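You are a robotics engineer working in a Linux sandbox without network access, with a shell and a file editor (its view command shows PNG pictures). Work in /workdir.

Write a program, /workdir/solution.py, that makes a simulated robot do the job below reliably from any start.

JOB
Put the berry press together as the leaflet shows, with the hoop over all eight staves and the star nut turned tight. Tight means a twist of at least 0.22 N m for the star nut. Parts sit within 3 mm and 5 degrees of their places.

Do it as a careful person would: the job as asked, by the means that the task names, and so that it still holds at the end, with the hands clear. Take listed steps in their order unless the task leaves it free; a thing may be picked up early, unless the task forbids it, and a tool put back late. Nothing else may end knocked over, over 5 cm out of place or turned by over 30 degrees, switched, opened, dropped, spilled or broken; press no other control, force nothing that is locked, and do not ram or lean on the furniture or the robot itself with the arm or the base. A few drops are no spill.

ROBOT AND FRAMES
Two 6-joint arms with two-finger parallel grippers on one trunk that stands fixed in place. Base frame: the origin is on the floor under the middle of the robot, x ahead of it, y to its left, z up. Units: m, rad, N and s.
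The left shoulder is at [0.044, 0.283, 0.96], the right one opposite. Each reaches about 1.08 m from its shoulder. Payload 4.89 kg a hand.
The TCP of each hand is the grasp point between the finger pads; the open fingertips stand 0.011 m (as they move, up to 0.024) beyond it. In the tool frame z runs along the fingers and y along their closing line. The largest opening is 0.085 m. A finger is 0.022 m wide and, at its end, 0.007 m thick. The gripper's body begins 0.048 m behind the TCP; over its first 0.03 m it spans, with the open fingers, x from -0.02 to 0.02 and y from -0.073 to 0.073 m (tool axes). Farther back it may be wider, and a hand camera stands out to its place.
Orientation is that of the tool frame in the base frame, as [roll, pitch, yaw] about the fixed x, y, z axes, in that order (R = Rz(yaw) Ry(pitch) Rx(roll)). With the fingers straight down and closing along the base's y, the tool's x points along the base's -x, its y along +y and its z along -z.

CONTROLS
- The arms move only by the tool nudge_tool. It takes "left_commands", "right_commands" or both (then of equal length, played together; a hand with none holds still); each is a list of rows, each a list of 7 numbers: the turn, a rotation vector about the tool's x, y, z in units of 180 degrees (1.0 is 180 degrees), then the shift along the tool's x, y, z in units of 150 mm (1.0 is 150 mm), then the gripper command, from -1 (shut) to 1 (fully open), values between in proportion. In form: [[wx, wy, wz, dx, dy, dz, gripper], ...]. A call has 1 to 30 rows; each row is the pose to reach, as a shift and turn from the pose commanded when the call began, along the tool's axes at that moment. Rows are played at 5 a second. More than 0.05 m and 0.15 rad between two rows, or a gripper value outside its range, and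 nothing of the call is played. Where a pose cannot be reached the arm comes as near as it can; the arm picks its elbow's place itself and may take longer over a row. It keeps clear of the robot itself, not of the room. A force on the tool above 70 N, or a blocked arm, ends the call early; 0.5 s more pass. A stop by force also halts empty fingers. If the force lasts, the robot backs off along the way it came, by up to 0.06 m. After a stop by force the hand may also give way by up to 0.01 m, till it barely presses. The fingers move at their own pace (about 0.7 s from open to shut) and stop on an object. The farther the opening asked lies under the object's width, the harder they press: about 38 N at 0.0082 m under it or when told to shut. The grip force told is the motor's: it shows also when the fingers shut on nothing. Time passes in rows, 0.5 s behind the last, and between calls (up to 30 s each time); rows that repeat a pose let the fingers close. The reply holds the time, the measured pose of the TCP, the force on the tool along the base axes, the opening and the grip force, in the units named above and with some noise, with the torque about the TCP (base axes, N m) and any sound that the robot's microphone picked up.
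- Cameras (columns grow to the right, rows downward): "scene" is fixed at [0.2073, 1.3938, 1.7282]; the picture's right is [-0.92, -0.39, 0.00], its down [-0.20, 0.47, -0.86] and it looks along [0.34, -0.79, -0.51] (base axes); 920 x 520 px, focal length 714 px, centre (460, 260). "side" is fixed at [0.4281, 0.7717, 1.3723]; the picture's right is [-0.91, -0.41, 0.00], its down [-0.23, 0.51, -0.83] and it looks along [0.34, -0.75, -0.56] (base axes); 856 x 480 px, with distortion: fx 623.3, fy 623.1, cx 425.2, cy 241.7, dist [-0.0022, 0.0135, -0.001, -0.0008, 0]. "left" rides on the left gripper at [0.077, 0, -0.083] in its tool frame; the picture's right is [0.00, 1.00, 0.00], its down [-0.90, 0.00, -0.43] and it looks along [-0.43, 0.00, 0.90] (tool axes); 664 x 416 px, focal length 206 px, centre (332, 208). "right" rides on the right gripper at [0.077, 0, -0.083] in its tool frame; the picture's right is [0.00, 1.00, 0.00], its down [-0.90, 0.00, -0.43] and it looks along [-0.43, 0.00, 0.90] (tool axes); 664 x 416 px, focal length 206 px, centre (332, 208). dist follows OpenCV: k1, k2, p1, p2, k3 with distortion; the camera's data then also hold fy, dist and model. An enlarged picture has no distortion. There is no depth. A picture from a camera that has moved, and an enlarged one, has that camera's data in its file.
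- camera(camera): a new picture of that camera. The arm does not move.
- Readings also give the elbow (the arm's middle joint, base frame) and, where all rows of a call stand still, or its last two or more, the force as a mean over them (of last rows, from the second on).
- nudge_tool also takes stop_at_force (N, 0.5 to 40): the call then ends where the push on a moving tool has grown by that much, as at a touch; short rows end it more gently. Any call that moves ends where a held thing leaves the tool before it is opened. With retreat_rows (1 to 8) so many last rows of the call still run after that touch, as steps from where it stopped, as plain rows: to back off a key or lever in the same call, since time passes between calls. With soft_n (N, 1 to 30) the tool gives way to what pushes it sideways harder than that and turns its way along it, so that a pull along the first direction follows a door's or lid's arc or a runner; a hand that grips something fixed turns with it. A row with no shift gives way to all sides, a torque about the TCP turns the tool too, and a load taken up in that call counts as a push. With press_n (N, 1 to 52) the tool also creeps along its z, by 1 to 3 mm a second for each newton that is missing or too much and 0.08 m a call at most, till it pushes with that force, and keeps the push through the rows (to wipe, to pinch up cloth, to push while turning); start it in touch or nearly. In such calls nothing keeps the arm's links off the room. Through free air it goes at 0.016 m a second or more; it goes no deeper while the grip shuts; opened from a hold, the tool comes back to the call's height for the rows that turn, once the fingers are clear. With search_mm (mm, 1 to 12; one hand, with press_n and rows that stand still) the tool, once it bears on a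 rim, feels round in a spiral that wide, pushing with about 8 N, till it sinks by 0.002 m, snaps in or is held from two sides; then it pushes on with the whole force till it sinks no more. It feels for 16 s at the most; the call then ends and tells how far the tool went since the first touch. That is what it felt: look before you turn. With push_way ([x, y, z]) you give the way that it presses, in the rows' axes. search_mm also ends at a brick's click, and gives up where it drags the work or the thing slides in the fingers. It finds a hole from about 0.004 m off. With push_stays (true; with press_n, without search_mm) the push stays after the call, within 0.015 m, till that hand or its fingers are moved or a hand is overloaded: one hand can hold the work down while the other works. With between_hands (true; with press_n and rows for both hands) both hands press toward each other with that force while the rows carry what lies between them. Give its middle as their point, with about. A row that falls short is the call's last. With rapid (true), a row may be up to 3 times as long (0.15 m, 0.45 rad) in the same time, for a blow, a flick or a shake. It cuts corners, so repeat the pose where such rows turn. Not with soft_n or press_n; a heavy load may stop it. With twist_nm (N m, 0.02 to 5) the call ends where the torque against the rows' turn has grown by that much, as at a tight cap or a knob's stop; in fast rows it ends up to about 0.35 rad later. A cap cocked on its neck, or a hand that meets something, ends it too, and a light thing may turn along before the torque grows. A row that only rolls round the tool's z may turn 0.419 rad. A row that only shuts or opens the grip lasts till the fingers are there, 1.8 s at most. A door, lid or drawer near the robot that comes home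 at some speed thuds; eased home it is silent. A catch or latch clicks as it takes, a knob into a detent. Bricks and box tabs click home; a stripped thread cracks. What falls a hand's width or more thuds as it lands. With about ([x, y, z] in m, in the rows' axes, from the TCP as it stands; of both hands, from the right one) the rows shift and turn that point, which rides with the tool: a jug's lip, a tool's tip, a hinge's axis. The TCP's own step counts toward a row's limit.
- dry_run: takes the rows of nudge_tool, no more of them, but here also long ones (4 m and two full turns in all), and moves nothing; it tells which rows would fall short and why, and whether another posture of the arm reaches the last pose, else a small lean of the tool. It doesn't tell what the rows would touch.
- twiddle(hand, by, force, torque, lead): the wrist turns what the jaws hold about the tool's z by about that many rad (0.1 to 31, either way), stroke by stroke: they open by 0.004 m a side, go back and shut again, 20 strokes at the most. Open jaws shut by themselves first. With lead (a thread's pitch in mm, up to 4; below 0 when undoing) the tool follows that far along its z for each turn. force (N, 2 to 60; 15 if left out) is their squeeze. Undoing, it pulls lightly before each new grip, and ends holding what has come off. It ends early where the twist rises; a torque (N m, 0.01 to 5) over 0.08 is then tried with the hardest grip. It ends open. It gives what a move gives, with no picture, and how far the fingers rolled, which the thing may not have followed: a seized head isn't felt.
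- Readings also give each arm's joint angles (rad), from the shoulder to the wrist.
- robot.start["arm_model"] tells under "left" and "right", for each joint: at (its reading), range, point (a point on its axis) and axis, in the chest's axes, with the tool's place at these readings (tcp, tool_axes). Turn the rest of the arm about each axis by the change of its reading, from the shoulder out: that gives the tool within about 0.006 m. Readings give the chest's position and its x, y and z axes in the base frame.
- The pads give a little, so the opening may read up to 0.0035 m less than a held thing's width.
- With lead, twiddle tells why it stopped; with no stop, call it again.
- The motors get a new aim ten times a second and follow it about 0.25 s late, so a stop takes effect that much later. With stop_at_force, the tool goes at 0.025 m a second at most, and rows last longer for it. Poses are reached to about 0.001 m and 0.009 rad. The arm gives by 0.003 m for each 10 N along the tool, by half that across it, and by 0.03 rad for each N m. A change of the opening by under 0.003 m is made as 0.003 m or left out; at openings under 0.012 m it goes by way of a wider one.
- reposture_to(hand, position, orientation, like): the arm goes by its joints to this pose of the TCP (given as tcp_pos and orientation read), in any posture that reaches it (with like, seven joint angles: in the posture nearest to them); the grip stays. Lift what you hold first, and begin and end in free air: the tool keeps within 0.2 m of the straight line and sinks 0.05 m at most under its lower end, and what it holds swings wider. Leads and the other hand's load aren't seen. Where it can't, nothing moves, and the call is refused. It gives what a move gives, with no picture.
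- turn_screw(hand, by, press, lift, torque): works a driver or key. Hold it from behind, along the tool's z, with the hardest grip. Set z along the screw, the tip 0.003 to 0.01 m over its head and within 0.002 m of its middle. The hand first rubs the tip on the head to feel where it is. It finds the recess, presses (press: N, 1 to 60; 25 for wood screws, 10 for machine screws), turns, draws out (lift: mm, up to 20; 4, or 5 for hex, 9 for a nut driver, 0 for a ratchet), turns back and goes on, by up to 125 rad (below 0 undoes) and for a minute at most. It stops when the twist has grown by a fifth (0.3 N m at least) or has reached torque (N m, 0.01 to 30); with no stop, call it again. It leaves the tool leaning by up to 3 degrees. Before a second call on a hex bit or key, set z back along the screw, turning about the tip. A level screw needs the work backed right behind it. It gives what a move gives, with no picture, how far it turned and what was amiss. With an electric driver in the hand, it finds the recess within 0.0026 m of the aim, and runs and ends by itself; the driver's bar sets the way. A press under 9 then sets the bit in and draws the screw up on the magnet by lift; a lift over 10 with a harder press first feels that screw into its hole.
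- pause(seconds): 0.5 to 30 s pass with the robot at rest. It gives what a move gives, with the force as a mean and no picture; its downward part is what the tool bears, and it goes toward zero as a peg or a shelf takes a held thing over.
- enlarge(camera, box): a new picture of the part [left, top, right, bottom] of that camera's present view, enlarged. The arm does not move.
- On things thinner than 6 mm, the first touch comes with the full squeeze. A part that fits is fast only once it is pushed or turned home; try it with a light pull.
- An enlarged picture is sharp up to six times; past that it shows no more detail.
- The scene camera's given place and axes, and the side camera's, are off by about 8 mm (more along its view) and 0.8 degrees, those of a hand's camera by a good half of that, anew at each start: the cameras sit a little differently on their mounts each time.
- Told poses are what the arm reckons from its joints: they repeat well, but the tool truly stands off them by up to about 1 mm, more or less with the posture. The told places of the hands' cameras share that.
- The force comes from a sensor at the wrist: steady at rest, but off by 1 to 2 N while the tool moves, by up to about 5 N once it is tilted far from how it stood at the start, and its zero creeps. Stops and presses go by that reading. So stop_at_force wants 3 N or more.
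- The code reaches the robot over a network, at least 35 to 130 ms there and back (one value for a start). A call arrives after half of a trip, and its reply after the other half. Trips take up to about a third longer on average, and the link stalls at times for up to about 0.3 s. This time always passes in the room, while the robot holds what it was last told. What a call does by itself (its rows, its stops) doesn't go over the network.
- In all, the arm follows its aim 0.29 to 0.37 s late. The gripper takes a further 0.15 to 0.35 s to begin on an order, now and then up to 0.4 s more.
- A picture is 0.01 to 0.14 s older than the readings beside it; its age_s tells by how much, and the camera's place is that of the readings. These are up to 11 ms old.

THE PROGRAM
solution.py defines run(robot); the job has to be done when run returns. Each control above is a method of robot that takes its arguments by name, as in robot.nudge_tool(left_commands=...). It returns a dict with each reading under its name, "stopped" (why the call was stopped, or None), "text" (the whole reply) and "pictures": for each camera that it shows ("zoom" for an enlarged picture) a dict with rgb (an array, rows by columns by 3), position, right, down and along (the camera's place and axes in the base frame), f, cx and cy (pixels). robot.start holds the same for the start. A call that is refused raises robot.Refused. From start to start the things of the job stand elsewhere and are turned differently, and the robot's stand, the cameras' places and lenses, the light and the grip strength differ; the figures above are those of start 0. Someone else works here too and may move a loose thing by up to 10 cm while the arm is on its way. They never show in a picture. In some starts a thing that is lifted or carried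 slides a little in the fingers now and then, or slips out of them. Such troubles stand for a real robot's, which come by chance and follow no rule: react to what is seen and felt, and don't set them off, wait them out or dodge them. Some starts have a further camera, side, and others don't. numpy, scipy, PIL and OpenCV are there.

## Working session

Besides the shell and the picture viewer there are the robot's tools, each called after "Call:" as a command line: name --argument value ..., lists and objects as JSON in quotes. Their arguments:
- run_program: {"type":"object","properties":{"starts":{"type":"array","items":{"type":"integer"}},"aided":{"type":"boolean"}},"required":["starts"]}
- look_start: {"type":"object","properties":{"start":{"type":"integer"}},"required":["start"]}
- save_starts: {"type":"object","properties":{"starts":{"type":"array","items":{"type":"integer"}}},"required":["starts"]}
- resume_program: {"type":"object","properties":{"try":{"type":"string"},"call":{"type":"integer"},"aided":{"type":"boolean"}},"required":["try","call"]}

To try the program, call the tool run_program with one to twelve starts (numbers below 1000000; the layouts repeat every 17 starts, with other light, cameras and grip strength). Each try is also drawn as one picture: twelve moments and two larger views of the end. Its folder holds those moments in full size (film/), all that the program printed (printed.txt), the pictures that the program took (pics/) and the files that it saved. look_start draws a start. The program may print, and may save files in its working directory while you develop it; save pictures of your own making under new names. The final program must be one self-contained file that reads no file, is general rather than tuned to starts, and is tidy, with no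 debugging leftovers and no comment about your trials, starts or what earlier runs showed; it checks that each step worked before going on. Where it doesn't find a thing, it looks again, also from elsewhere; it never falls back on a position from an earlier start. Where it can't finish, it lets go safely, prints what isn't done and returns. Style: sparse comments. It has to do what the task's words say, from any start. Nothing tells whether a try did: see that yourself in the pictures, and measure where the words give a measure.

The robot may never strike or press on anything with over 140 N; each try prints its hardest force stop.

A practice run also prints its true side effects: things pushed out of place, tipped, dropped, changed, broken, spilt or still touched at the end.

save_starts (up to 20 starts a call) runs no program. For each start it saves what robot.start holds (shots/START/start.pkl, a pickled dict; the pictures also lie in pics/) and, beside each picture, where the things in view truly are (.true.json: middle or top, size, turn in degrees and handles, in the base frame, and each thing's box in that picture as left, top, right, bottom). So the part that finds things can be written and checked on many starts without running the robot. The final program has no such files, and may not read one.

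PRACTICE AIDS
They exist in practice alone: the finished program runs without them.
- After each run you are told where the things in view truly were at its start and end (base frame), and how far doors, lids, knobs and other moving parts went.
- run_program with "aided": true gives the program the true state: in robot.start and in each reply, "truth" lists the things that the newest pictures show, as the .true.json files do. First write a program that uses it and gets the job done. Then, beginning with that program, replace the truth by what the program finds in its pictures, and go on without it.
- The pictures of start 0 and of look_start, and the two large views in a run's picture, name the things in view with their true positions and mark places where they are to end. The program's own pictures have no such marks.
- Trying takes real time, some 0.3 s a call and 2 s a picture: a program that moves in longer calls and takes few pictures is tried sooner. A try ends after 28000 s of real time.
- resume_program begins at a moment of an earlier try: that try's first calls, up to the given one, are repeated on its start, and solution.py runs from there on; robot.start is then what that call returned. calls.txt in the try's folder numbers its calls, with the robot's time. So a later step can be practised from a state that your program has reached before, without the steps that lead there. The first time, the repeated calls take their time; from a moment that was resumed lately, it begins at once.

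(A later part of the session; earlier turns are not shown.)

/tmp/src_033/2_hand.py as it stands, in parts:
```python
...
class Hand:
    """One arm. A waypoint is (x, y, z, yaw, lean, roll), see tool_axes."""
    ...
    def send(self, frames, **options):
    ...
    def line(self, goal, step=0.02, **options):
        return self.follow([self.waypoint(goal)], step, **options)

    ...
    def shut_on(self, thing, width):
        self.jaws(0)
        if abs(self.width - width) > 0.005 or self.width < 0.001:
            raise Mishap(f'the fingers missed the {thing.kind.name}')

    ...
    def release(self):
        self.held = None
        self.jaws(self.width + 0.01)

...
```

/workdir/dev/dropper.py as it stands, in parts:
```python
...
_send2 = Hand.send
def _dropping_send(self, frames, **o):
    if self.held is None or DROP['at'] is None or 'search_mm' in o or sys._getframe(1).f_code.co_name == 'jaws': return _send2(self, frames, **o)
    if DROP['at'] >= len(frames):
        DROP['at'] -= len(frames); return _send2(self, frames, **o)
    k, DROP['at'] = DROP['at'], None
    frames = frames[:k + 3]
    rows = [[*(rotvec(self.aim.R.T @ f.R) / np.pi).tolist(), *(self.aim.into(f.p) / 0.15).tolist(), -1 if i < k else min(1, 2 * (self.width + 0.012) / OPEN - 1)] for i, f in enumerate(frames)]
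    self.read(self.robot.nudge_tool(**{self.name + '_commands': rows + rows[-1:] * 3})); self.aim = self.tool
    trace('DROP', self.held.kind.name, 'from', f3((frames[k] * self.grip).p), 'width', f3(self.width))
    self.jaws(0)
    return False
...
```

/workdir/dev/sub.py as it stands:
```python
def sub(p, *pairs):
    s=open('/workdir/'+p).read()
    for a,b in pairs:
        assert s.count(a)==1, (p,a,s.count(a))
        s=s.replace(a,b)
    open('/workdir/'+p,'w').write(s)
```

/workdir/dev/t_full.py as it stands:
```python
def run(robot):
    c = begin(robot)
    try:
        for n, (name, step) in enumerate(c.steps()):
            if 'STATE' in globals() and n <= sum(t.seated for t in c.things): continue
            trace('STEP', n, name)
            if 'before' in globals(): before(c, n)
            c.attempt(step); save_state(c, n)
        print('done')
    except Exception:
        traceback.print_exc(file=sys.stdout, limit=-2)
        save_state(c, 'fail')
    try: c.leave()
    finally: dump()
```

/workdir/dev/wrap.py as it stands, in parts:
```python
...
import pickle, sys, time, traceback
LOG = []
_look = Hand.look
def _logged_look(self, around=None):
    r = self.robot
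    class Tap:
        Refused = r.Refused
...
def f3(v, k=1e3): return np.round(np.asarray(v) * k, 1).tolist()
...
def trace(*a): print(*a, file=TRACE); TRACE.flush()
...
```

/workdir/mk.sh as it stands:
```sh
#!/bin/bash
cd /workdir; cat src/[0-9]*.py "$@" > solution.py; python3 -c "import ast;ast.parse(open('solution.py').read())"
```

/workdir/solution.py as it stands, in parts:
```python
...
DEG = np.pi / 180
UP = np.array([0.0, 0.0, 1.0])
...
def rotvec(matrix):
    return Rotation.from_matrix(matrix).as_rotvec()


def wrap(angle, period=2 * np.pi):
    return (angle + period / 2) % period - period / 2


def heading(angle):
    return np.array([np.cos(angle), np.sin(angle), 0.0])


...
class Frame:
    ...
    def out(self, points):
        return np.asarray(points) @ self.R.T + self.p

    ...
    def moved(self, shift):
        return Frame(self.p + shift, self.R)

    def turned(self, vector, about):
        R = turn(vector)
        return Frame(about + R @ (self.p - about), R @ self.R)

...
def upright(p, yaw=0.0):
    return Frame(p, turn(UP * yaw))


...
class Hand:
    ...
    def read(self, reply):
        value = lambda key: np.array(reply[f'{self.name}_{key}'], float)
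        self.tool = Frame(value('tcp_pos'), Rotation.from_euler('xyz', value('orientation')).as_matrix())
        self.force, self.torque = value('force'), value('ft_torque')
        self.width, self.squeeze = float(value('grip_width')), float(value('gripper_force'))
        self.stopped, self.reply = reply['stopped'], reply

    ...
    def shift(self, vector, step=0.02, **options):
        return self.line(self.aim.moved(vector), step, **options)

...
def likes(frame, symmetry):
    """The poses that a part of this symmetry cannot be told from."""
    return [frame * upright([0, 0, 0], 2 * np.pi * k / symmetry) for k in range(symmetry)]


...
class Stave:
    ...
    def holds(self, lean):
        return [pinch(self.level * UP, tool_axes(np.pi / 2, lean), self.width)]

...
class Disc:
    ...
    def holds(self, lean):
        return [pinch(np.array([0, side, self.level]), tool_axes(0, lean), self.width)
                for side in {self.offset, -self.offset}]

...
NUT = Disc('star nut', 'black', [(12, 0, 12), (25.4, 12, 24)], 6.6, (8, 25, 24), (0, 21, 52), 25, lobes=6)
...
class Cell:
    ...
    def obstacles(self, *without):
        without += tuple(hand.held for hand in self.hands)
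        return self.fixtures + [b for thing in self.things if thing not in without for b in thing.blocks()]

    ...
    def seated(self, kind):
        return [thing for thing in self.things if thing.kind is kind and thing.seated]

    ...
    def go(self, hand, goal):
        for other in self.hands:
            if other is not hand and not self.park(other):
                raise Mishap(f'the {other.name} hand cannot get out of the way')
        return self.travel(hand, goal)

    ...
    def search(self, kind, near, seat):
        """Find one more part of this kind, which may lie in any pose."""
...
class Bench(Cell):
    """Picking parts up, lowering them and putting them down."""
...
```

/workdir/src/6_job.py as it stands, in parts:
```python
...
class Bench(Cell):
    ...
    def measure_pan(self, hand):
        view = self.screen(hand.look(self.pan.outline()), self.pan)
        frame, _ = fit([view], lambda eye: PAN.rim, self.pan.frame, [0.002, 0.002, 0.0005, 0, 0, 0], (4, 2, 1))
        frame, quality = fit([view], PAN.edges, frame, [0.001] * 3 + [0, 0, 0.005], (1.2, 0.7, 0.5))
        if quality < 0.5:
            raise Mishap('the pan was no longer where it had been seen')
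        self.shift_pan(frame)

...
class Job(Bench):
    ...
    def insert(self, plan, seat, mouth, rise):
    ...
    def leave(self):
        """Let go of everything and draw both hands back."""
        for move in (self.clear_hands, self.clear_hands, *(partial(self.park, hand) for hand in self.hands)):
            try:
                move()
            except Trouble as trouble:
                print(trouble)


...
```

```bash
cd /workdir && sed -n 6,24p runs/034_start14/trace.txt | sed -E 's/_dropping_send//; s/, /,/g; s/ T \[[^]]*\]//' | cut -c1-190
```

```text
239 l shut_on/jaws t 508.0 n 5 at [854.7,295.8,838.6] err [-0.3,-0.4,0.0] [-0.02,0.33,0.41] F [1.3,0.4,1.0] w 8.0    
240 l take/lift t 509.7 n 5 at [854.9,295.8,869.0] err [-0.1,-0.4,0.4] [-0.02,0.33,0.41] F [1.0,0.3,-0.1] w 8.0    
241 l set_part/insert t 512.8 n 11 at [858.5,99.6,905.7] err [0.4,-1.1,0.4] [-0.06,0.19,0.02] F [0.1,0.8,-1.5] w 8.0    
   fit measure_held [1] q 1.00 at [862.9,95.0,812.0] moved [-0.2,0.0,0.2] [-0.18,0.24,0.0]
   fit measure_pan [2] q 0.95 at [815.7,49.5,740.6] moved [-0.2,-0.1,0.3] [0.0,0.0,0.0]
   fit measure_pan [2] q 0.89 at [815.8,49.4,740.7] moved [0.1,-0.1,0.0] [0.0,0.0,0.02]
244 l set_part/insert t 514.5 n 4 at [851.3,94.3,895.1] err [0.5,0.4,-0.3] [0.3,-0.08,0.0] F [0.8,-0.1,-0.5] w 8.0    
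245 l insert/lower t 517.3 n 10 at [851.5,93.6,882.3] err [0.7,-0.3,-0.3] [0.22,-0.01,-0.06] F [-0.1,-0.3,-1.4] w 8.0 {'stop_at_force': 7.0}   
246 l insert/lower t 518.3 n 2 at [851.8,93.6,878.0] err [1.0,-0.3,-0.7] [0.3,-0.08,0.0] F [0.3,0.6,-0.7] w 8.0 {'stop_at_force': 7.0}   
247 l insert/lower t 520.6 n 8 at [851.2,93.2,873.9] err [0.4,-0.7,1.8] [0.14,-0.16,0.03] F [0.3,-0.6,2.4] w 8.0 {'stop_at_force': 7.0}   
248 l release/jaws t 522.6 n 5 at [851.3,93.5,871.8] err [0.1,0.3,-2.1] [-0.0,0.0,0.0] F [-0.1,0.0,-0.7] w 17.6    
249 l set_part/insert t 523.9 n 3 at [851.0,93.4,902.6] err [-0.3,-0.1,-0.2] [-0.0,-0.0,0.0] F [-0.1,0.1,-0.6] w 17.6    
   fit confirm [3] q 0.91 at [855.5,88.8,780.6] moved [-0.0,0.1,-0.0] [-0.09,0.02,-0.07]
STEP 5 fitting the oak stave
251 l set_part/pick t 526.9 n 10 at [809.3,296.4,883.8] err [-0.3,0.1,0.1] [-0.19,0.18,0.24] F [1.0,0.3,-0.3] w 21.6    
   fit pick [4] q 0.92 at [809.0,289.4,744.8] moved [0.5,0.0,0.1] [0.0,0.0,0.17]
253 l pick/take t 528.0 n 2 at [808.8,296.6,864.0] err [-0.3,0.3,0.2] [-0.14,0.18,0.07] F [0.9,0.5,0.0] w 21.6    
254 l pick/take t 530.1 n 7 at [809.1,296.3,838.6] err [0.0,0.0,-0.2] [-0.14,0.18,0.07] F [0.9,0.6,-0.2] w 21.6 {'stop_at_force': 8}   
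255 l shut_on/jaws t 532.4 n 5 at [809.1,296.3,838.7] err [0.0,0.0,-0.1] [-0.14,0.18,0.07] F [1.0,0.1,0.0] w 8.0    
```

```bash
cd /workdir && cat > dev/misser.py <<'E'
# dev: forced sideways miss at the first lowering of a part
_lower = Bench.lower
MISSED = []
MISS_RNG = np.random.default_rng(5)
def _missing_lower(self, hand, mouth, level):
    if hand.held not in MISSED and MISS_RNG.random() < 0.7:
        MISSED.append(hand.held)
        off = heading(MISS_RNG.uniform(0, 2 * np.pi)) * MISS_RNG.uniform(0.0015, 0.0045)
        hand.shift(off); name = hand.held.kind.name
        ok = _lower(self, hand, mouth, level)
        trace('MISS', name, f3(off), ok)
        return ok
    MISSED.append(hand.held)
    ok = _lower(self, hand, mouth, level)
    if not ok: trace('MISS natural', hand.held.kind.name)
    return ok
Bench.lower = _missing_lower
E
./mk.sh dev/wrap.py dev/misser.py dev/t_full.py; python3 -c "import ast;ast.parse(open('solution.py').read())"
```

```text
(no output)
```

Call:
run_program --starts '[2,9,14,5]'

```text
start 2: the program ran to its end; ended at 999 s after 547 calls; force stops 0; side effects: none; picture: runs/035_start2/film.png
truly, at the start (base frame, m): oak stave middle [0.767, 0.24, 0.79], turned -90.0 degrees; oak stave middle [0.813, 0.24, 0.79], turned -90.0 degrees; oak stave middle [0.859, 0.24, 0.79], turned -90.0 degrees; oak stave middle [0.905, 0.24, 0.79], turned -90.0 degrees; oak stave middle [0.767, 0.17, 0.79], turned -90.0 degrees; oak stave middle [0.813, 0.17, 0.79], turned -90.0 degrees; oak stave middle [0.859, 0.17, 0.79], turned -90.0 degrees; oak stave middle [0.905, 0.17, 0.79], turned -90.0 degrees; drain plate middle [0.762, 0.36, 0.751], turned -178.0 degrees; basket hoop middle [0.918, -0.192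, 0.75], turned -108.0 degrees; pressing plate middle [1.027, 0.342, 0.771], turned -79.0 degrees; oak block middle [0.749, -0.371, 0.75], turned 75.0 degrees; oak block middle [0.709, -0.248, 0.75], turned 42.0 degrees; thrust collar middle [0.992, -0.328, 0.748], turned 134.0 degrees; star nut middle [0.719, -0.15, 0.752], turned 132.0 degrees
truly, at the end (base frame, m): oak stave middle [0.866, 0.056, 0.825], turned 0.0 degrees; oak stave middle [0.866, -0.056, 0.825], turned 0.0 degrees; oak stave middle [0.827, -0.039, 0.825], turned -45.0 degrees; oak stave middle [0.905, 0.039, 0.825], turned -45.0 degrees; oak stave middle [0.906, -0.039, 0.825], turned -135.0 degrees; oak stave middle [0.921, 0.001, 0.825], turned -90.0 degrees; oak stave middle [0.826, 0.04, 0.825], turned 45.0 degrees; oak stave middle [0.81, 0.001, 0.825], turned -90.0 degrees; drain plate middle [0.867, 0.0, 0.791], turned 152.0 degrees; basket hoop middle [0.864, 0.0, 0.864], turned -87.0 degrees; pressing plate middle [0.865, 0.0, 0.833], turned -98.0 degrees; oak block middle [0.866, 0.0, 0.894], turned 105.0 degrees; oak block middle [0.865, 0.0, 0.874], turned 62.0 degrees; thrust collar middle [0.865, 0.0, 0.912], turned 153.0 degrees; star nut middle [0.866, 0.0, 0.932], turned 96.0 degrees
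done

start 9: the program ran to its end; ended at 898 s after 516 calls; force stops 0; side effects: none; picture: runs/035_start9/film.png
truly, at the start (base frame, m): oak stave middle [0.467, 0.19, 0.79], turned -90.0 degrees; oak stave middle [0.513, 0.19, 0.79], turned -90.0 degrees; oak stave middle [0.559, 0.19, 0.79], turned -90.0 degrees; oak stave middle [0.605, 0.19, 0.79], turned -90.0 degrees; oak stave middle [0.467, 0.12, 0.79], turned -90.0 degrees; oak stave middle [0.513, 0.12, 0.79], turned -90.0 degrees; oak stave middle [0.559, 0.12, 0.79], turned -90.0 degrees; oak stave middle [0.605, 0.12, 0.79], turned -90.0 degrees; drain plate middle [0.468, 0.389, 0.751], turned -51.0 degrees; basket hoop middle [0.51, -0.251, 0.75], turned -107.0 degrees; pressing plate middle [0.681, 0.277, 0.771], turned -96.0 degrees; oak block middle [0.376, -0.417, 0.75], turned 34.0 degrees; oak block middle [0.372, -0.243, 0.75], turned -34.0 degrees; thrust collar middle [0.458, -0.417, 0.748], turned -73.0 degrees; star nut middle [0.641, -0.388, 0.752], turned 90.0 degrees; press pan middle [0.555, -0.05, 0.839], turned -90.0 degrees
truly, at the end (base frame, m): oak stave middle [0.566, -0.106, 0.825], turned 0.0 degrees; oak stave middle [0.605, -0.011, 0.825], turned -45.0 degrees; oak stave middle [0.605, -0.089, 0.825], turned 45.0 degrees; oak stave middle [0.621, -0.05, 0.825], turned -90.0 degrees; oak stave middle [0.566, 0.006, 0.825], turned 0.0 degrees; oak stave middle [0.527, -0.089, 0.825], turned -45.0 degrees; oak stave middle [0.526, -0.01, 0.825], turned 45.0 degrees; oak stave middle [0.51, -0.05, 0.825], turned -90.0 degrees; drain plate middle [0.566, -0.05, 0.791], turned -144.0 degrees; basket hoop middle [0.564, -0.051, 0.864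], turned -87.0 degrees; pressing plate middle [0.565, -0.05, 0.833], turned -126.0 degrees; oak block middle [0.565, -0.05, 0.874], turned -176.0 degrees; oak block middle [0.566, -0.051, 0.894], turned 56.0 degrees; thrust collar middle [0.566, -0.051, 0.912], turned 28.0 degrees; star nut middle [0.566, -0.05, 0.932], turned 98.0 degrees
done

start 14: the program ran to its end; ended at 939 s after 540 calls; force stops 0; side effects: none; picture: runs/035_start14/film.png
truly, at the start (base frame, m): oak stave middle [0.717, 0.29, 0.79], turned -90.0 degrees; oak stave middle [0.763, 0.29, 0.79], turned -90.0 degrees; oak stave middle [0.809, 0.29, 0.79], turned -90.0 degrees; oak stave middle [0.855, 0.29, 0.79], turned -90.0 degrees; oak stave middle [0.717, 0.22, 0.79], turned -90.0 degrees; oak stave middle [0.763, 0.22, 0.79], turned -90.0 degrees; oak stave middle [0.809, 0.22, 0.79], turned -90.0 degrees; oak stave middle [0.855, 0.22, 0.79], turned -90.0 degrees; drain plate middle [0.646, 0.209, 0.751], turned 94.0 degrees; basket hoop middle [0.862, -0.143, 0.75], turned -101.0 degrees; pressing plate middle [0.752, 0.422, 0.771], turned -153.0 degrees; oak block middle [0.654, -0.158, 0.75], turned 129.0 degrees; oak block middle [0.664, -0.294, 0.75], turned -25.0 degrees; thrust collar middle [0.73, -0.171, 0.748], turned -97.0 degrees; star nut middle [0.79, -0.284, 0.752], turned 169.0 degrees; press pan middle [0.805, 0.05, 0.839], turned -90.0 degrees
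truly, at the end (base frame, m): oak stave middle [0.816, -0.006, 0.825], turned 0.0 degrees; oak stave middle [0.855, 0.089, 0.825], turned -45.0 degrees; oak stave middle [0.855, 0.01, 0.825], turned 46.0 degrees; oak stave middle [0.871, 0.05, 0.825], turned -90.0 degrees; oak stave middle [0.816, 0.106, 0.825], turned 0.0 degrees; oak stave middle [0.777, 0.011, 0.825], turned -45.0 degrees; oak stave middle [0.76, 0.05, 0.825], turned -90.0 degrees; oak stave middle [0.776, 0.089, 0.825], turned 45.0 degrees; drain plate middle [0.816, 0.05, 0.791], turned 91.0 degrees; basket hoop middle [0.814, 0.049, 0.864], turned -91.0 degrees; pressing plate middle [0.815, 0.05, 0.833], turned -179.0 degrees; oak block middle [0.815, 0.05, 0.874], turned 132.0 degrees; oak block middle [0.815, 0.05, 0.894], turned -5.0 degrees; thrust collar middle [0.815, 0.049, 0.912], turned -87.0 degrees; star nut middle [0.816, 0.05, 0.932], turned 157.0 degrees
the oak stave slipped out of the fingers; trying again
done

start 5: the program ran to its end; ended at 870 s after 489 calls; force stops 0; side effects: none; picture: runs/035_start5/film.png
truly, at the start (base frame, m): oak stave middle [0.667, 0.29, 0.79], turned -90.0 degrees; oak stave middle [0.713, 0.29, 0.79], turned -90.0 degrees; oak stave middle [0.759, 0.29, 0.79], turned -90.0 degrees; oak stave middle [0.805, 0.29, 0.79], turned -90.0 degrees; oak stave middle [0.667, 0.22, 0.79], turned -90.0 degrees; oak stave middle [0.713, 0.22, 0.79], turned -90.0 degrees; oak stave middle [0.759, 0.22, 0.79], turned -90.0 degrees; oak stave middle [0.805, 0.22, 0.79], turned -90.0 degrees; drain plate middle [0.825, 0.486, 0.751], turned 64.0 degrees; basket hoop middle [0.87, -0.143, 0.75], turned 96.0 degrees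; pressing plate middle [0.952, 0.25, 0.771], turned 84.0 degrees; oak block middle [0.658, -0.105, 0.75], turned -17.0 degrees; oak block middle [0.615, -0.433, 0.75], turned 111.0 degrees; thrust collar middle [0.834, -0.274, 0.748], turned 114.0 degrees; star nut middle [0.663, -0.321, 0.752], turned -4.0 degrees; press pan middle [0.755, 0.05, 0.839], turned -90.0 degrees
truly, at the end (base frame, m): oak stave middle [0.821, 0.05, 0.825], turned -90.0 degrees; oak stave middle [0.805, 0.01, 0.825], turned 45.0 degrees; oak stave middle [0.805, 0.089, 0.825], turned -45.0 degrees; oak stave middle [0.766, -0.006, 0.825], turned 0.0 degrees; oak stave middle [0.766, 0.106, 0.825], turned 0.0 degrees; oak stave middle [0.727, 0.01, 0.825], turned -45.0 degrees; oak stave middle [0.726, 0.089, 0.825], turned 45.0 degrees; oak stave middle [0.71, 0.05, 0.825], turned -90.0 degrees; drain plate middle [0.766, 0.05, 0.791], turned 24.0 degrees; basket hoop middle [0.764, 0.049, 0.864], turned 107.0 degrees; pressing plate middle [0.765, 0.05, 0.833], turned 63.0 degrees; oak block middle [0.766, 0.05, 0.874], turned -17.0 degrees; oak block middle [0.766, 0.05, 0.894], turned 151.0 degrees; thrust collar middle [0.766, 0.049, 0.912], turned 133.0 degrees; star nut middle [0.766, 0.05, 0.932], turned -32.0 degrees
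done
```

```bash
cd /workdir && for s in 2 9 14 5; do echo == $s; grep -h "^MISS" runs/035_start$s/trace.txt | sed -E 's/MISS //; s/, 0.0\]/]/; s/oak //; s/, /,/g' | tr '\n' ';'; echo; done; grep -h "fit confirm" runs/035_start*/trace.txt | grep -E "86[0-9]\.[0-9]\] moved|85[0-9]\.[0-9]\] moved" | cut -c1-130; echo; grep -h -A22 "STEP 10" runs/035_start14/trace.txt | sed -E 's/, /,/g; s/ T \[[^]]*\]//' | cut -c1-170 | tail -14
```

```text
== 2
stave [-0.4,1.6] True;stave [-1.4,0.9] True;stave [3.5,-0.0] False;stave [-4.1,1.8] False;stave [-3.5,0.2] False;hoop [-2.2,-0.8] True;block [-1.8,-3.7] False;block [3.3,-2.5] False;thrust collar [-0.4,-1.5] True;star nut [-1.9,0.8] False;
== 9
stave [-0.4,1.6] False;stave [-1.4,0.9] True;stave [3.5,-0.0] False;stave [-4.1,1.8] False;stave [-3.5,0.2] False;hoop [-2.2,-0.8] True;block [-1.8,-3.7] False;block [3.3,-2.5] False;thrust collar [-0.4,-1.5] True;star nut [-1.9,0.8] True;
== 14
stave [-0.4,1.6] False;stave [-1.4,0.9] False;stave [3.5,-0.0] False;stave [-4.1,1.8] False;stave [-3.5,0.2] False;hoop [-2.2,-0.8] True;block [-1.8,-3.7] False;block [3.3,-2.5] False;thrust collar [-0.4,-1.5] True;star nut [-1.9,0.8] True;
== 5
stave [-0.4,1.6] True;stave [-1.4,0.9] False;stave [3.5,-0.0] False;stave [-4.1,1.8] False;stave [-3.5,0.2] False;hoop [-2.2,-0.8] True;block [-1.8,-3.7] False;block [3.3,-2.5] False;thrust collar [-0.4,-1.5] True;star nut [-1.9,0.8] True;
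   fit confirm [86] q 0.66 at [814.4, 49.1, 852.3] moved [-1.5, 0.4, -0.7] [0.21, -0.06, -0.0]
   fit confirm [101] q 0.92 at [815.3, 49.3, 864.0] moved [-0.8, 0.2, 0.2] [0.04, -0.16, 0.0]
   fit confirm [70] q 0.67 at [865.3, -0.7, 852.0] moved [-1.3, 0.1, -0.2] [0.09, 0.01, 0.0]
   fit confirm [85] q 0.94 at [865.6, -0.4, 863.3] moved [-0.7, -0.0, 0.4] [0.02, -0.14, 0.0]
   fit confirm [73] q 0.69 at [765.1, 49.1, 853.9] moved [-1.3, 0.5, -0.4] [0.41, 0.02, -0.0]
   fit confirm [88] q 0.94 at [766.0, 49.1, 865.2] moved [-0.4, -0.1, -0.1] [0.01, -0.14, -0.0]
   fit confirm [73] q 0.67 at [564.1, -50.7, 852.7] moved [-1.4, 0.4, -0.6] [-0.31, -0.05, 0.0]
   fit confirm [88] q 0.94 at [565.1, -50.8, 864.2] moved [-0.4, -0.2, 0.0] [0.03, -0.1, -0.0]

261 r take/lift t 434.0 n 5 at [866.4,-203.1,797.4] err [0.6,-0.4,-0.2] [0.03,-0.08,0.02] F [-0.1,0.0,-0.9] w 19.6    
262 r set_part/insert t 437.7 n 15 at [828.9,-8.4,979.1] err [-0.8,-0.2,-0.5] [0.04,-0.19,0.27] F [0.0,-0.5,-0.5] w 19.6    
   fit measure_held [84] q 0.91 at [814.8,49.6,951.5] moved [-0.0,0.1,0.7] [0.95,-0.1,-0.0]
   fit measure_pan [85] q 1.00 at [815.8,49.2,740.0] moved [-0.0,-0.5,-0.3] [0.0,0.0,0.0]
   fit measure_pan [85] q 0.91 at [815.9,49.3,740.1] moved [0.1,0.1,0.0] [0.0,0.0,0.06]
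265 r set_part/insert t 439.2 n 3 at [829.4,-8.4,969.8] err [-0.3,-0.1,0.1] [-0.01,-0.2,0.27] F [-0.2,-0.2,-0.6] w 19.6    
266 r insert/_missing_lower t 440.3 n 2 at [827.2,-9.7,970.1] err [-0.4,-0.6,0.4] [-0.01,-0.2,0.27] F [0.0,-0.1,-0.1] w 19.6    
267 r _missing_lower/lower t 443.9 n 15 at [827.1,-9.5,901.2] err [-0.5,-0.4,-0.1] [-0.01,-0.2,0.27] F [0.2,-0.3,-0.4] w 19.6 {'stop_at_force': 7.0}   
268 r _missing_lower/lower t 446.6 n 10 at [827.3,-9.4,889.1] err [-0.1,-0.2,0.3] [-0.0,-0.14,0.19] F [-0.4,-0.2,-0.2] w 19.6 {'stop_at_force': 7.0}   
269 r _missing_lower/lower t 447.7 n 2 at [827.2,-9.2,885.6] err [-0.2,-0.0,0.2] [-0.0,-0.14,0.19] F [-0.2,-0.3,-0.6] w 19.6 {'stop_at_force': 7.0}   
270 r _missing_lower/lower t 450.1 n 8 at [827.4,-9.7,881.9] err [-0.0,-0.5,3.4] [-0.0,-0.14,0.19] F [0.4,-0.4,1.9] w 19.6 {'stop_at_force': 7.0} stopped in row 8 (right 
MISS hoop [-2.2,-0.8,0.0] True
271 r release/jaws t 452.2 n 5 at [827.4,-9.7,881.9] err [0.0,0.0,0.0] [0.0,-0.0,0.0] F [0.2,-0.3,1.1] w 29.6    
272 r set_part/insert t 454.1 n 6 at [827.6,-9.5,979.7] err [0.2,0.2,-0.2] [-0.0,0.0,0.0] F [0.1,-0.2,0.4] w 29.6    
```

```bash
cd /workdir && ./mk.sh && python3 - <<'E'
import ast, re, collections
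src=open('solution.py').read(); t=ast.parse(src)
loads=collections.Counter(); stores=collections.Counter(); defs=[]
for n in ast.walk(t):
    if isinstance(n,ast.Name): (loads if isinstance(n.ctx,ast.Load) else stores)[n.id]+=1
    elif isinstance(n,ast.Attribute): (loads if isinstance(n.ctx,ast.Load) else stores)[n.attr]+=1
    elif isinstance(n,(ast.FunctionDef,ast.ClassDef)): defs.append(n.name)
    elif isinstance(n,(ast.Import,ast.ImportFrom)): defs+= [(a.asname or a.name) for a in n.names]
print('unused defs',[d for d in defs if not loads[d] and not d.startswith('__')])
print('unused stores',[s for s in stores if not loads[s]])
for f in ast.walk(t):
    if isinstance(f,ast.FunctionDef):
        used={n.id for n in ast.walk(f) if isinstance(n,ast.Name) and isinstance(n.ctx,ast.Load)}
        un=[a.arg for a in f.args.args if a.arg not in used and a.arg!='self']
        un+=[n.id for n in ast.walk(f) if isinstance(n,ast.Name) and isinstance(n.ctx,ast.Store) and n.id not in used and n.id!='_']
        if un: print(f.name,un)
print('long',[i+1 for i,l in enumerate(src.split('\n')) if len(l)>120], 'lines',src.count('\n'))
print([l.strip() for l in src.split('\n') if re.search(r'#(?! -----)',l)])
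print(re.findall(r'.*\b(?:open|print|truth|pickle|time)\b\(.*',src))
E
```

```text
unused defs ['run']
unused stores ['_', 'squeeze']
edges ['eye']
long [] lines 1722
['# A block that the hand is already inside of is out of date.', '# Rows count from the commanded pose, which stops and presses change: let the readings correct it.', '# An edge sample is a row: point, tangent, inward direction, kind of contrast.', '# A third of the guesses stand upright on the table.', '# A part that cannot be had now may be free once the others of its kind are gone.', '# The pads meet flats at every third of these headings.']
["                print(f'{mishap}; trying again')", '                print(trouble)', "        print('The press is put together and the star nut is tight.')", '        print(f\'Stopped: {trouble}. Not done: {", ".join(dict.fromkeys(name for name, _ in steps))}.\')']
```

```bash
cd /workdir && grep -il "crack\|strip" runs/*/trace.txt | wc -l; for r in runs/03[345]_*; do grep -h "^twists" $r/trace.txt | tail -1 | cut -c1-100; done; grep -n "squeeze\|\.reply" src/*.py dev/*.py | cut -c1-120
```

```text
0
twists right 180 [0.08, 0.05, 0.04, -0.03, 0.02, 0.11, 0.38, 0.41]
twists left 180 [0.13, 0.11, 0.12, 0.15, 0.31, 0.35, 0.38, 0.44]
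twists left 180 [-0.05, -0.05, 0.03, 0.08, 0.08, 0.35, 0.39, 0.37]
twists right 180 [0.26, 0.31, 0.33, 0.33, 0.36, 0.45, 0.35, 0.66]
twists right 120 [0.2, 0.15, 0.21, 0.11, 0.22, 0.56, 0.22, 0.72]
twists right 180 [0.03, 0.11, 0.11, 0.18, 0.3, 0.34, 0.44, 0.37]
twists left 180 [0.1, 0.3, 0.34, 0.3, 0.4, -0.02, 0.16, 0.53]
twists left 180 [0.06, 0.06, 0.07, 0.22, 0.24, 0.44, 0.36, 0.46]
twists right 120 [0.03, 0.07, 0.08, 0.25, 0.3, 0.14, 0.41, 0.45]
twists left 180 [0.17, 0.27, 0.27, 0.26, 0.29, 0.34, 0.53, 0.5]
twists right 180 [0.19, 0.08, 0.17, 0.1, 0.1, 0.38, 0.26, 0.46]
src/2_hand.py:26:        self.width, self.squeeze = float(value('grip_width')), float(value('gripper_force'))
src/2_hand.py:27:        self.stopped, self.reply = reply['stopped'], reply
dev/solution_022.py:197:        self.width, self.squeeze = float(value('grip_width')), float(value('gripper_force'))
dev/solution_022.py:198:        self.stopped, self.reply = reply['stopped'], reply
dev/t_c.py:5:        print(tag, 'z', f3(f.p[2] - c.table), 'yaw', round(f.yaw / DEG, 1), 'F', hand.force.tolist(), 'Tz',
dev/t_survey.py:8:    print('time', c.hands[1].reply['time'], 'pan', f3(c.pan.frame.p), round(c.pan.frame.yaw / DEG, 2))
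dev/wrap.py:22:                    caller=sys._getframe(1).f_code.co_name, truth=tap.out.get('truth'), time=self.reply.g
dev/wrap.py:83:    trace(CALLS[0], self.name[0], '/'.join(names[::-1]), 't', self.reply['time'], 'n', len(frames), 'at',
dev/wrap.py:85:          ' | '.join(l for l in self.reply['text'].split('\n') if not l.startswith(('left', 'right', 'tim
```

```bash
cd /workdir && python3 - <<'E'
import sys; sys.path.insert(0,'dev')
from sub import sub
sub('src/2_hand.py',
("""        self.width, self.squeeze = float(value('grip_width')), float(value('gripper_force'))
        self.stopped, self.reply = reply['stopped'], reply
""", """        self.width, self.stopped = float(value('grip_width')), reply['stopped']
"""))
sub('src/6_job.py',
("""    except Trouble as trouble:
        print(f'Stopped: {trouble}. Not done""", """    except Exception as trouble:
        print(f'Stopped: {trouble}. Not done"""))
sub('dev/wrap.py',
("""LOG = []
""", """LOG = []
_read = Hand.read
def _kept_read(self, reply): _read(self, reply); self.reply = reply
Hand.read = _kept_read
"""))
E
cat > dev/twistcheck.py <<'E'
# dev: after the job, measure the nut's twist with an upright hand
_screw_down = Job.screw_down
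def _checked_screw_down(self):
    _screw_down(self)
    nut = self.seated(NUT)[0]
    for lean in (0, 5, 10, 15, 20):
        hold = NUT.holds(lean * DEG)[0]
        seats = likes(upright([*self.pan.frame.p[:2], nut.frame.p[2]], nut.frame.yaw), 12)
        merits = np.array([np.minimum(*(h.merits([s * upright([0, 0, 0], a) * hold for s in seats], 0.035 * UP, self.obstacles(nut), NUT.width + 0.012) for a in (0, -0.3))) for h in self.hands])
        if merits.max() > 0: break
    k, j = np.unravel_index(merits.argmax(), merits.shape); hand, tool = self.hands[k], seats[j] * hold
    hand.opening = NUT.width + 0.012
    self.go(hand, tool.moved(0.035 * UP)); self.measure_pan(hand)
    tool = upright([*self.pan.frame.p[:2], nut.frame.p[2]], seats[j].yaw) * hold
    hand.line(tool, 0.01, stop_at_force=8); hand.send([hand.aim] * 6); idle = hand.torque[2]
    hand.shut_on(nut, NUT.width); first = hand.tool; out = [(0, hand.torque[2] - idle)]
    for _ in range(10):
        hand.send([hand.aim.turned(-a * DEG * UP, self.pan.frame.p) for a in (0.4, 0.8, 0.8, 0.8)])
        out.append((-rotvec(hand.tool.R @ first.R.T)[2] / DEG, hand.torque[2] - idle))
    hand.release(); hand.send([hand.aim] * 6)
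    trace('CHECK lean', lean, 'idle', round(idle, 2), round(hand.torque[2], 2), ' '.join('%.1f:%.2f' % o for o in out))
    hand.shift(0.05 * UP)
Job.screw_down = _checked_screw_down
E
./mk.sh dev/wrap.py dev/twistcheck.py dev/t_full.py; python3 -c "import ast;ast.parse(open('solution.py').read())"
```

```text
(no output)
```

Call:
run_program --starts '[0,1,3,4,7,10,11,15]'

```text
start 0: the program ran to its end; ended at 915 s after 487 calls; force stops 0; side effects: none; picture: runs/036_start0/film.png
truly, at the start (base frame, m): oak stave middle [0.667, 0.29, 0.79], turned -90.0 degrees; oak stave middle [0.713, 0.29, 0.79], turned -90.0 degrees; oak stave middle [0.759, 0.29, 0.79], turned -90.0 degrees; oak stave middle [0.805, 0.29, 0.79], turned -90.0 degrees; oak stave middle [0.667, 0.22, 0.79], turned -90.0 degrees; oak stave middle [0.713, 0.22, 0.79], turned -90.0 degrees; oak stave middle [0.759, 0.22, 0.79], turned -90.0 degrees; oak stave middle [0.805, 0.22, 0.79], turned -90.0 degrees; drain plate middle [0.584, 0.129, 0.751], turned 10.0 degrees; basket hoop middle [0.857, -0.194, 0.75], turned -98.0 degrees; pressing plate middle [0.903, 0.385, 0.771], turned -136.0 degrees; oak block middle [0.669, -0.128, 0.75], turned 21.0 degrees; oak block middle [0.665, -0.426, 0.75], turned 178.0 degrees; thrust collar middle [0.764, -0.408, 0.748], turned 79.0 degrees; star nut middle [0.652, -0.251, 0.752], turned -138.0 degrees; press pan middle [0.755, 0.05, 0.839], turned -90.0 degrees
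truly, at the end (base frame, m): oak stave middle [0.805, 0.009, 0.825], turned 44.0 degrees; oak stave middle [0.822, 0.049, 0.825], turned -91.0 degrees; oak stave middle [0.765, -0.007, 0.825], turned -1.0 degrees; oak stave middle [0.806, 0.088, 0.825], turned -46.0 degrees; oak stave middle [0.767, 0.105, 0.825], turned -1.0 degrees; oak stave middle [0.726, 0.011, 0.825], turned -46.0 degrees; oak stave middle [0.727, 0.09, 0.825], turned 44.0 degrees; oak stave middle [0.71, 0.051, 0.825], turned -91.0 degrees; drain plate middle [0.767, 0.049, 0.791], turned 1.0 degrees; basket hoop middle [0.766, 0.049, 0.864], turned -78.0 degrees; pressing plate middle [0.766, 0.05, 0.833], turned -167.0 degrees; oak block middle [0.766, 0.049, 0.874], turned 31.0 degrees; oak block middle [0.766, 0.049, 0.894], turned -154.0 degrees; thrust collar middle [0.766, 0.049, 0.912], turned 107.0 degrees; star nut middle [0.766, 0.049, 0.932], turned -154.0 degrees
done

start 1: the program ran to its end; ended at 943 s after 511 calls; force stops 0; side effects: none; picture: runs/036_start1/film.png
truly, at the start (base frame, m): oak stave middle [0.617, 0.29, 0.79], turned -90.0 degrees; oak stave middle [0.663, 0.29, 0.79], turned -90.0 degrees; oak stave middle [0.709, 0.29, 0.79], turned -90.0 degrees; oak stave middle [0.755, 0.29, 0.79], turned -90.0 degrees; oak stave middle [0.617, 0.22, 0.79], turned -90.0 degrees; oak stave middle [0.663, 0.22, 0.79], turned -90.0 degrees; oak stave middle [0.709, 0.22, 0.79], turned -90.0 degrees; oak stave middle [0.755, 0.22, 0.79], turned -90.0 degrees; drain plate middle [0.668, 0.477, 0.751], turned -107.0 degrees; basket hoop middle [0.731, -0.212, 0.75], turned -17.0 degrees; pressing plate middle [0.928, 0.319, 0.771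], turned -71.0 degrees; oak block middle [0.558, -0.292, 0.75], turned 95.0 degrees; oak block middle [0.541, -0.102, 0.75], turned 96.0 degrees; thrust collar middle [0.619, -0.37, 0.748], turned -83.0 degrees; star nut middle [0.69, -0.4, 0.752], turned -104.0 degrees; press pan middle [0.705, 0.05, 0.839], turned -90.0 degrees
truly, at the end (base frame, m): oak stave middle [0.772, 0.05, 0.825], turned -90.0 degrees; oak stave middle [0.755, 0.01, 0.825], turned 45.0 degrees; oak stave middle [0.716, -0.006, 0.825], turned 0.0 degrees; oak stave middle [0.756, 0.09, 0.825], turned -45.0 degrees; oak stave middle [0.716, 0.106, 0.825], turned 0.0 degrees; oak stave middle [0.676, 0.011, 0.825], turned -45.0 degrees; oak stave middle [0.66, 0.05, 0.825], turned -90.0 degrees; oak stave middle [0.676, 0.089, 0.825], turned 45.0 degrees; drain plate middle [0.717, 0.05, 0.791], turned -147.0 degrees; basket hoop middle [0.716, 0.05, 0.864], turned 3.0 degrees; pressing plate middle [0.716, 0.049, 0.833], turned -88.0 degrees; oak block middle [0.716, 0.05, 0.894], turned 128.0 degrees; oak block middle [0.716, 0.05, 0.874], turned 105.0 degrees; thrust collar middle [0.715, 0.05, 0.912], turned -44.0 degrees; star nut middle [0.716, 0.05, 0.932], turned -80.0 degrees
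the oak block slipped out of the fingers; trying again
done

start 3: the program ran to its end; ended at 929 s after 506 calls; force stops 0; side effects: none; picture: runs/036_start3/film.png
truly, at the start (base frame, m): oak stave middle [0.567, 0.39, 0.79], turned -90.0 degrees; oak stave middle [0.613, 0.39, 0.79], turned -90.0 degrees; oak stave middle [0.659, 0.39, 0.79], turned -90.0 degrees; oak stave middle [0.705, 0.39, 0.79], turned -90.0 degrees; oak stave middle [0.567, 0.32, 0.79], turned -90.0 degrees; oak stave middle [0.613, 0.32, 0.79], turned -90.0 degrees; oak stave middle [0.659, 0.32, 0.79], turned -90.0 degrees; oak stave middle [0.705, 0.32, 0.79], turned -90.0 degrees; drain plate middle [0.539, 0.524, 0.751], turned -37.0 degrees; basket hoop middle [0.698, -0.096, 0.75], turned 145.0 degrees; pressing plate middle [0.706, 0.583, 0.771], turned 18.0 degrees; oak block middle [0.481, -0.17, 0.75], turned -97.0 degrees; oak block middle [0.522, -0.357, 0.75], turned 127.0 degrees; thrust collar middle [0.679, -0.232, 0.748], turned -93.0 degrees; star nut middle [0.682, -0.328, 0.752], turned 71.0 degrees; press pan middle [0.655, 0.15, 0.839], turned -90.0 degrees
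truly, at the end (base frame, m): oak stave middle [0.705, 0.11, 0.825], turned 45.0 degrees; oak stave middle [0.666, 0.094, 0.825], turned -1.0 degrees; oak stave middle [0.706, 0.189, 0.825], turned -46.0 degrees; oak stave middle [0.722, 0.149, 0.825], turned -90.0 degrees; oak stave middle [0.626, 0.111, 0.825], turned 134.0 degrees; oak stave middle [0.667, 0.206, 0.825], turned 180.0 degrees; oak stave middle [0.611, 0.15, 0.825], turned -91.0 degrees; oak stave middle [0.627, 0.189, 0.825], turned 44.0 degrees; drain plate middle [0.666, 0.149, 0.791], turned -78.0 degrees; basket hoop middle [0.665, 0.15, 0.864], turned 163.0 degrees; pressing plate middle [0.667, 0.15, 0.833], turned -33.0 degrees; oak block middle [0.666, 0.149, 0.874], turned -77.0 degrees; oak block middle [0.666, 0.15, 0.894], turned -174.0 degrees; thrust collar middle [0.666, 0.15, 0.912], turned -64.0 degrees; star nut middle [0.666, 0.15, 0.932], turned 93.0 degrees
the fingers missed the drain plate; trying again
done

start 4: the program ran to its end; ended at 974 s after 500 calls; force stops 0; side effects: none; picture: runs/036_start4/film.png
truly, at the start (base frame, m): oak stave middle [0.617, 0.24, 0.79], turned -90.0 degrees; oak stave middle [0.663, 0.24, 0.79], turned -90.0 degrees; oak stave middle [0.709, 0.24, 0.79], turned -90.0 degrees; oak stave middle [0.755, 0.24, 0.79], turned -90.0 degrees; oak stave middle [0.617, 0.17, 0.79], turned -90.0 degrees; oak stave middle [0.663, 0.17, 0.79], turned -90.0 degrees; oak stave middle [0.709, 0.17, 0.79], turned -90.0 degrees; oak stave middle [0.755, 0.17, 0.79], turned -90.0 degrees; drain plate middle [0.601, 0.373, 0.751], turned -44.0 degrees; basket hoop middle [0.774, -0.221, 0.75], turned 99.0 degrees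; pressing plate middle [0.79, 0.356, 0.771], turned 86.0 degrees; oak block middle [0.54, -0.04, 0.75], turned 60.0 degrees; oak block middle [0.546, -0.235, 0.75], turned 98.0 degrees; thrust collar middle [0.621, -0.13, 0.748], turned 168.0 degrees; star nut middle [0.639, -0.34, 0.752], turned 143.0 degrees; press pan middle [0.705, 0.0, 0.839], turned -90.0 degrees
truly, at the end (base frame, m): oak stave middle [0.755, -0.041, 0.825], turned 44.0 degrees; oak stave middle [0.773, -0.002, 0.825], turned -91.0 degrees; oak stave middle [0.715, -0.057, 0.825], turned -1.0 degrees; oak stave middle [0.757, 0.038, 0.825], turned -46.0 degrees; oak stave middle [0.717, 0.056, 0.825], turned -1.0 degrees; oak stave middle [0.676, -0.04, 0.825], turned -46.0 degrees; oak stave middle [0.678, 0.039, 0.825], turned 44.0 degrees; oak stave middle [0.661, 0.0, 0.825], turned -91.0 degrees; drain plate middle [0.716, 0.0, 0.791], turned -75.0 degrees; basket hoop middle [0.716, -0.001, 0.864], turned 118.0 degrees; pressing plate middle [0.717, -0.001, 0.833], turned 47.0 degrees; oak block middle [0.716, 0.0, 0.894], turned 49.0 degrees; oak block middle [0.716, 0.0, 0.874], turned 106.0 degrees; thrust collar middle [0.716, -0.001, 0.912], turned 166.0 degrees; star nut middle [0.717, -0.001, 0.932], turned 142.0 degrees
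the hoop was no longer where it had been seen; trying again
done

start 7: the program ran to its end; ended at 899 s after 484 calls; force stops 0; side effects: none; picture: runs/036_start7/film.png
truly, at the start (base frame, m): oak stave middle [0.667, 0.29, 0.79], turned -90.0 degrees; oak stave middle [0.713, 0.29, 0.79], turned -90.0 degrees; oak stave middle [0.759, 0.29, 0.79], turned -90.0 degrees; oak stave middle [0.805, 0.29, 0.79], turned -90.0 degrees; oak stave middle [0.667, 0.22, 0.79], turned -90.0 degrees; oak stave middle [0.713, 0.22, 0.79], turned -90.0 degrees; oak stave middle [0.759, 0.22, 0.79], turned -90.0 degrees; oak stave middle [0.805, 0.22, 0.79], turned -90.0 degrees; drain plate middle [0.619, 0.403, 0.751], turned -127.0 degrees; basket hoop middle [0.746, -0.222, 0.75], turned -3.0 degrees; pressing plate middle [0.89, 0.45, 0.771], turned -175.0 degrees; oak block middle [0.561, -0.124, 0.75], turned -125.0 degrees; oak block middle [0.677, -0.418, 0.75], turned 124.0 degrees; thrust collar middle [0.578, -0.394, 0.748], turned 171.0 degrees; star nut middle [0.862, -0.343, 0.752], turned 105.0 degrees; press pan middle [0.755, 0.05, 0.839], turned -90.0 degrees
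truly, at the end (base frame, m): oak stave middle [0.822, 0.05, 0.825], turned -90.0 degrees; oak stave middle [0.805, 0.01, 0.825], turned 44.0 degrees; oak stave middle [0.806, 0.09, 0.825], turned -45.0 degrees; oak stave middle [0.766, -0.006, 0.825], turned -1.0 degrees; oak stave middle [0.766, 0.106, 0.825], turned 0.0 degrees; oak stave middle [0.726, 0.011, 0.825], turned -45.0 degrees; oak stave middle [0.727, 0.09, 0.825], turned 44.0 degrees; oak stave middle [0.71, 0.051, 0.825], turned -90.0 degrees; drain plate middle [0.766, 0.049, 0.791], turned -158.0 degrees; basket hoop middle [0.766, 0.051, 0.864], turned 18.0 degrees; pressing plate middle [0.765, 0.05, 0.833], turned 154.0 degrees; oak block middle [0.766, 0.05, 0.874], turned -125.0 degrees; oak block middle [0.765, 0.05, 0.894], turned 154.0 degrees; thrust collar middle [0.766, 0.05, 0.912], turned -160.0 degrees; star nut middle [0.766, 0.05, 0.932], turned 86.0 degrees
done

start 10: the program ran to its end; ended at 939 s after 521 calls; force stops 0; side effects: none; picture: runs/036_start10/film.png
truly, at the start (base frame, m): oak stave middle [0.767, 0.29, 0.79], turned -90.0 degrees; oak stave middle [0.813, 0.29, 0.79], turned -90.0 degrees; oak stave middle [0.859, 0.29, 0.79], turned -90.0 degrees; oak stave middle [0.905, 0.29, 0.79], turned -90.0 degrees; oak stave middle [0.767, 0.22, 0.79], turned -90.0 degrees; oak stave middle [0.813, 0.22, 0.79], turned -90.0 degrees; oak stave middle [0.859, 0.22, 0.79], turned -90.0 degrees; oak stave middle [0.905, 0.22, 0.79], turned -90.0 degrees; drain plate middle [0.81, 0.42, 0.751], turned -99.0 degrees; basket hoop middle [0.907, -0.185, 0.75], turned -99.0 degrees; pressing plate middle [0.976, 0.456, 0.771], turned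 -65.0 degrees; oak block middle [0.7, 0.082, 0.75], turned 0.0 degrees; oak block middle [0.681, -0.177, 0.75], turned 108.0 degrees; thrust collar middle [0.773, -0.101, 0.748], turned 102.0 degrees; star nut middle [0.77, -0.266, 0.752], turned 22.0 degrees
truly, at the end (base frame, m): oak stave middle [0.906, 0.09, 0.825], turned -45.0 degrees; oak stave middle [0.866, -0.006, 0.825], turned 0.0 degrees; oak stave middle [0.922, 0.05, 0.825], turned -90.0 degrees; oak stave middle [0.905, 0.01, 0.825], turned 45.0 degrees; oak stave middle [0.866, 0.106, 0.825], turned 0.0 degrees; oak stave middle [0.81, 0.05, 0.825], turned -90.0 degrees; oak stave middle [0.826, 0.01, 0.825], turned -45.0 degrees; oak stave middle [0.827, 0.089, 0.825], turned 45.0 degrees; drain plate middle [0.865, 0.05, 0.791], turned -132.0 degrees; basket hoop middle [0.865, 0.05, 0.864], turned -91.0 degrees; pressing plate middle [0.866, 0.05, 0.833], turned -84.0 degrees; oak block middle [0.865, 0.05, 0.894], turned -3.0 degrees; oak block middle [0.866, 0.05, 0.874], turned 117.0 degrees; thrust collar middle [0.866, 0.05, 0.912], turned 112.0 degrees; star nut middle [0.866, 0.05, 0.932], turned 22.0 degrees
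done

start 11: the program ran to its end; ended at 936 s after 504 calls; force stops 0; side effects: none; picture: runs/036_start11/film.png
truly, at the start (base frame, m): oak stave middle [0.667, 0.19, 0.79], turned -90.0 degrees; oak stave middle [0.713, 0.19, 0.79], turned -90.0 degrees; oak stave middle [0.759, 0.19, 0.79], turned -90.0 degrees; oak stave middle [0.805, 0.19, 0.79], turned -90.0 degrees; oak stave middle [0.667, 0.12, 0.79], turned -90.0 degrees; oak stave middle [0.713, 0.12, 0.79], turned -90.0 degrees; oak stave middle [0.759, 0.12, 0.79], turned -90.0 degrees; oak stave middle [0.805, 0.12, 0.79], turned -90.0 degrees; drain plate middle [0.681, 0.302, 0.751], turned -84.0 degrees; basket hoop middle [0.759, -0.25, 0.75], turned 99.0 degrees; pressing plate middle [0.96, 0.217, 0.771], turned 173.0 degrees; oak block middle [0.809, -0.418, 0.75], turned 2.0 degrees; oak block middle [0.618, -0.237, 0.75], turned 24.0 degrees; thrust collar middle [0.628, -0.499, 0.748], turned 131.0 degrees; star nut middle [0.613, -0.421, 0.752], turned 80.0 degrees; press pan middle [0.755, -0.05, 0.839], turned -90.0 degrees
truly, at the end (base frame, m): oak stave middle [0.823, -0.052, 0.825], turned -91.0 degrees; oak stave middle [0.805, -0.092, 0.825], turned 44.0 degrees; oak stave middle [0.807, -0.013, 0.825], turned -47.0 degrees; oak stave middle [0.766, -0.107, 0.825], turned -1.0 degrees; oak stave middle [0.768, 0.005, 0.825], turned -2.0 degrees; oak stave middle [0.726, -0.089, 0.825], turned -46.0 degrees; oak stave middle [0.729, -0.01, 0.825], turned 44.0 degrees; oak stave middle [0.711, -0.049, 0.825], turned -92.0 degrees; drain plate middle [0.767, -0.052, 0.791], turned -105.0 degrees; basket hoop middle [0.766, -0.05, 0.864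], turned 119.0 degrees; pressing plate middle [0.766, -0.05, 0.833], turned 152.0 degrees; oak block middle [0.767, -0.051, 0.894], turned 31.0 degrees; oak block middle [0.767, -0.05, 0.874], turned 42.0 degrees; thrust collar middle [0.767, -0.051, 0.912], turned -161.0 degrees; star nut middle [0.767, -0.051, 0.932], turned 78.0 degrees
the star nut was no longer where it had been seen; trying again
done

start 15: the program ran to its end; ended at 919 s after 480 calls; force stops 0; side effects: none; picture: runs/036_start15/film.png
truly, at the start (base frame, m): oak stave middle [0.717, 0.34, 0.79], turned -90.0 degrees; oak stave middle [0.763, 0.34, 0.79], turned -90.0 degrees; oak stave middle [0.809, 0.34, 0.79], turned -90.0 degrees; oak stave middle [0.855, 0.34, 0.79], turned -90.0 degrees; oak stave middle [0.717, 0.27, 0.79], turned -90.0 degrees; oak stave middle [0.763, 0.27, 0.79], turned -90.0 degrees; oak stave middle [0.809, 0.27, 0.79], turned -90.0 degrees; oak stave middle [0.855, 0.27, 0.79], turned -90.0 degrees; drain plate middle [0.692, 0.494, 0.751], turned 92.0 degrees; basket hoop middle [0.782, -0.109, 0.75], turned -136.0 degrees; pressing plate middle [0.949, 0.424, 0.771], turned -13.0 degrees; oak block middle [0.639, -0.334, 0.75], turned 55.0 degrees; oak block middle [0.628, -0.212, 0.75], turned -77.0 degrees; thrust collar middle [0.633, -0.065, 0.748], turned -37.0 degrees; star nut middle [0.751, -0.309, 0.752], turned -50.0 degrees
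truly, at the end (base frame, m): oak stave middle [0.856, 0.06, 0.825], turned 45.0 degrees; oak stave middle [0.872, 0.1, 0.825], turned -90.0 degrees; oak stave middle [0.816, 0.044, 0.825], turned 0.0 degrees; oak stave middle [0.855, 0.14, 0.825], turned -45.0 degrees; oak stave middle [0.816, 0.156, 0.825], turned 0.0 degrees; oak stave middle [0.776, 0.061, 0.825], turned -45.0 degrees; oak stave middle [0.76, 0.1, 0.825], turned -90.0 degrees; oak stave middle [0.776, 0.14, 0.825], turned 45.0 degrees; drain plate middle [0.816, 0.1, 0.791], turned 58.0 degrees; basket hoop middle [0.815, 0.099, 0.864], turned -126.0 degrees; pressing plate middle [0.815, 0.1, 0.833], turned -33.0 degrees; oak block middle [0.816, 0.1, 0.894], turned 84.0 degrees; oak block middle [0.816, 0.099, 0.874], turned -57.0 degrees; thrust collar middle [0.816, 0.099, 0.912], turned -27.0 degrees; star nut middle [0.816, 0.1, 0.932], turned -84.0 degrees
done
```

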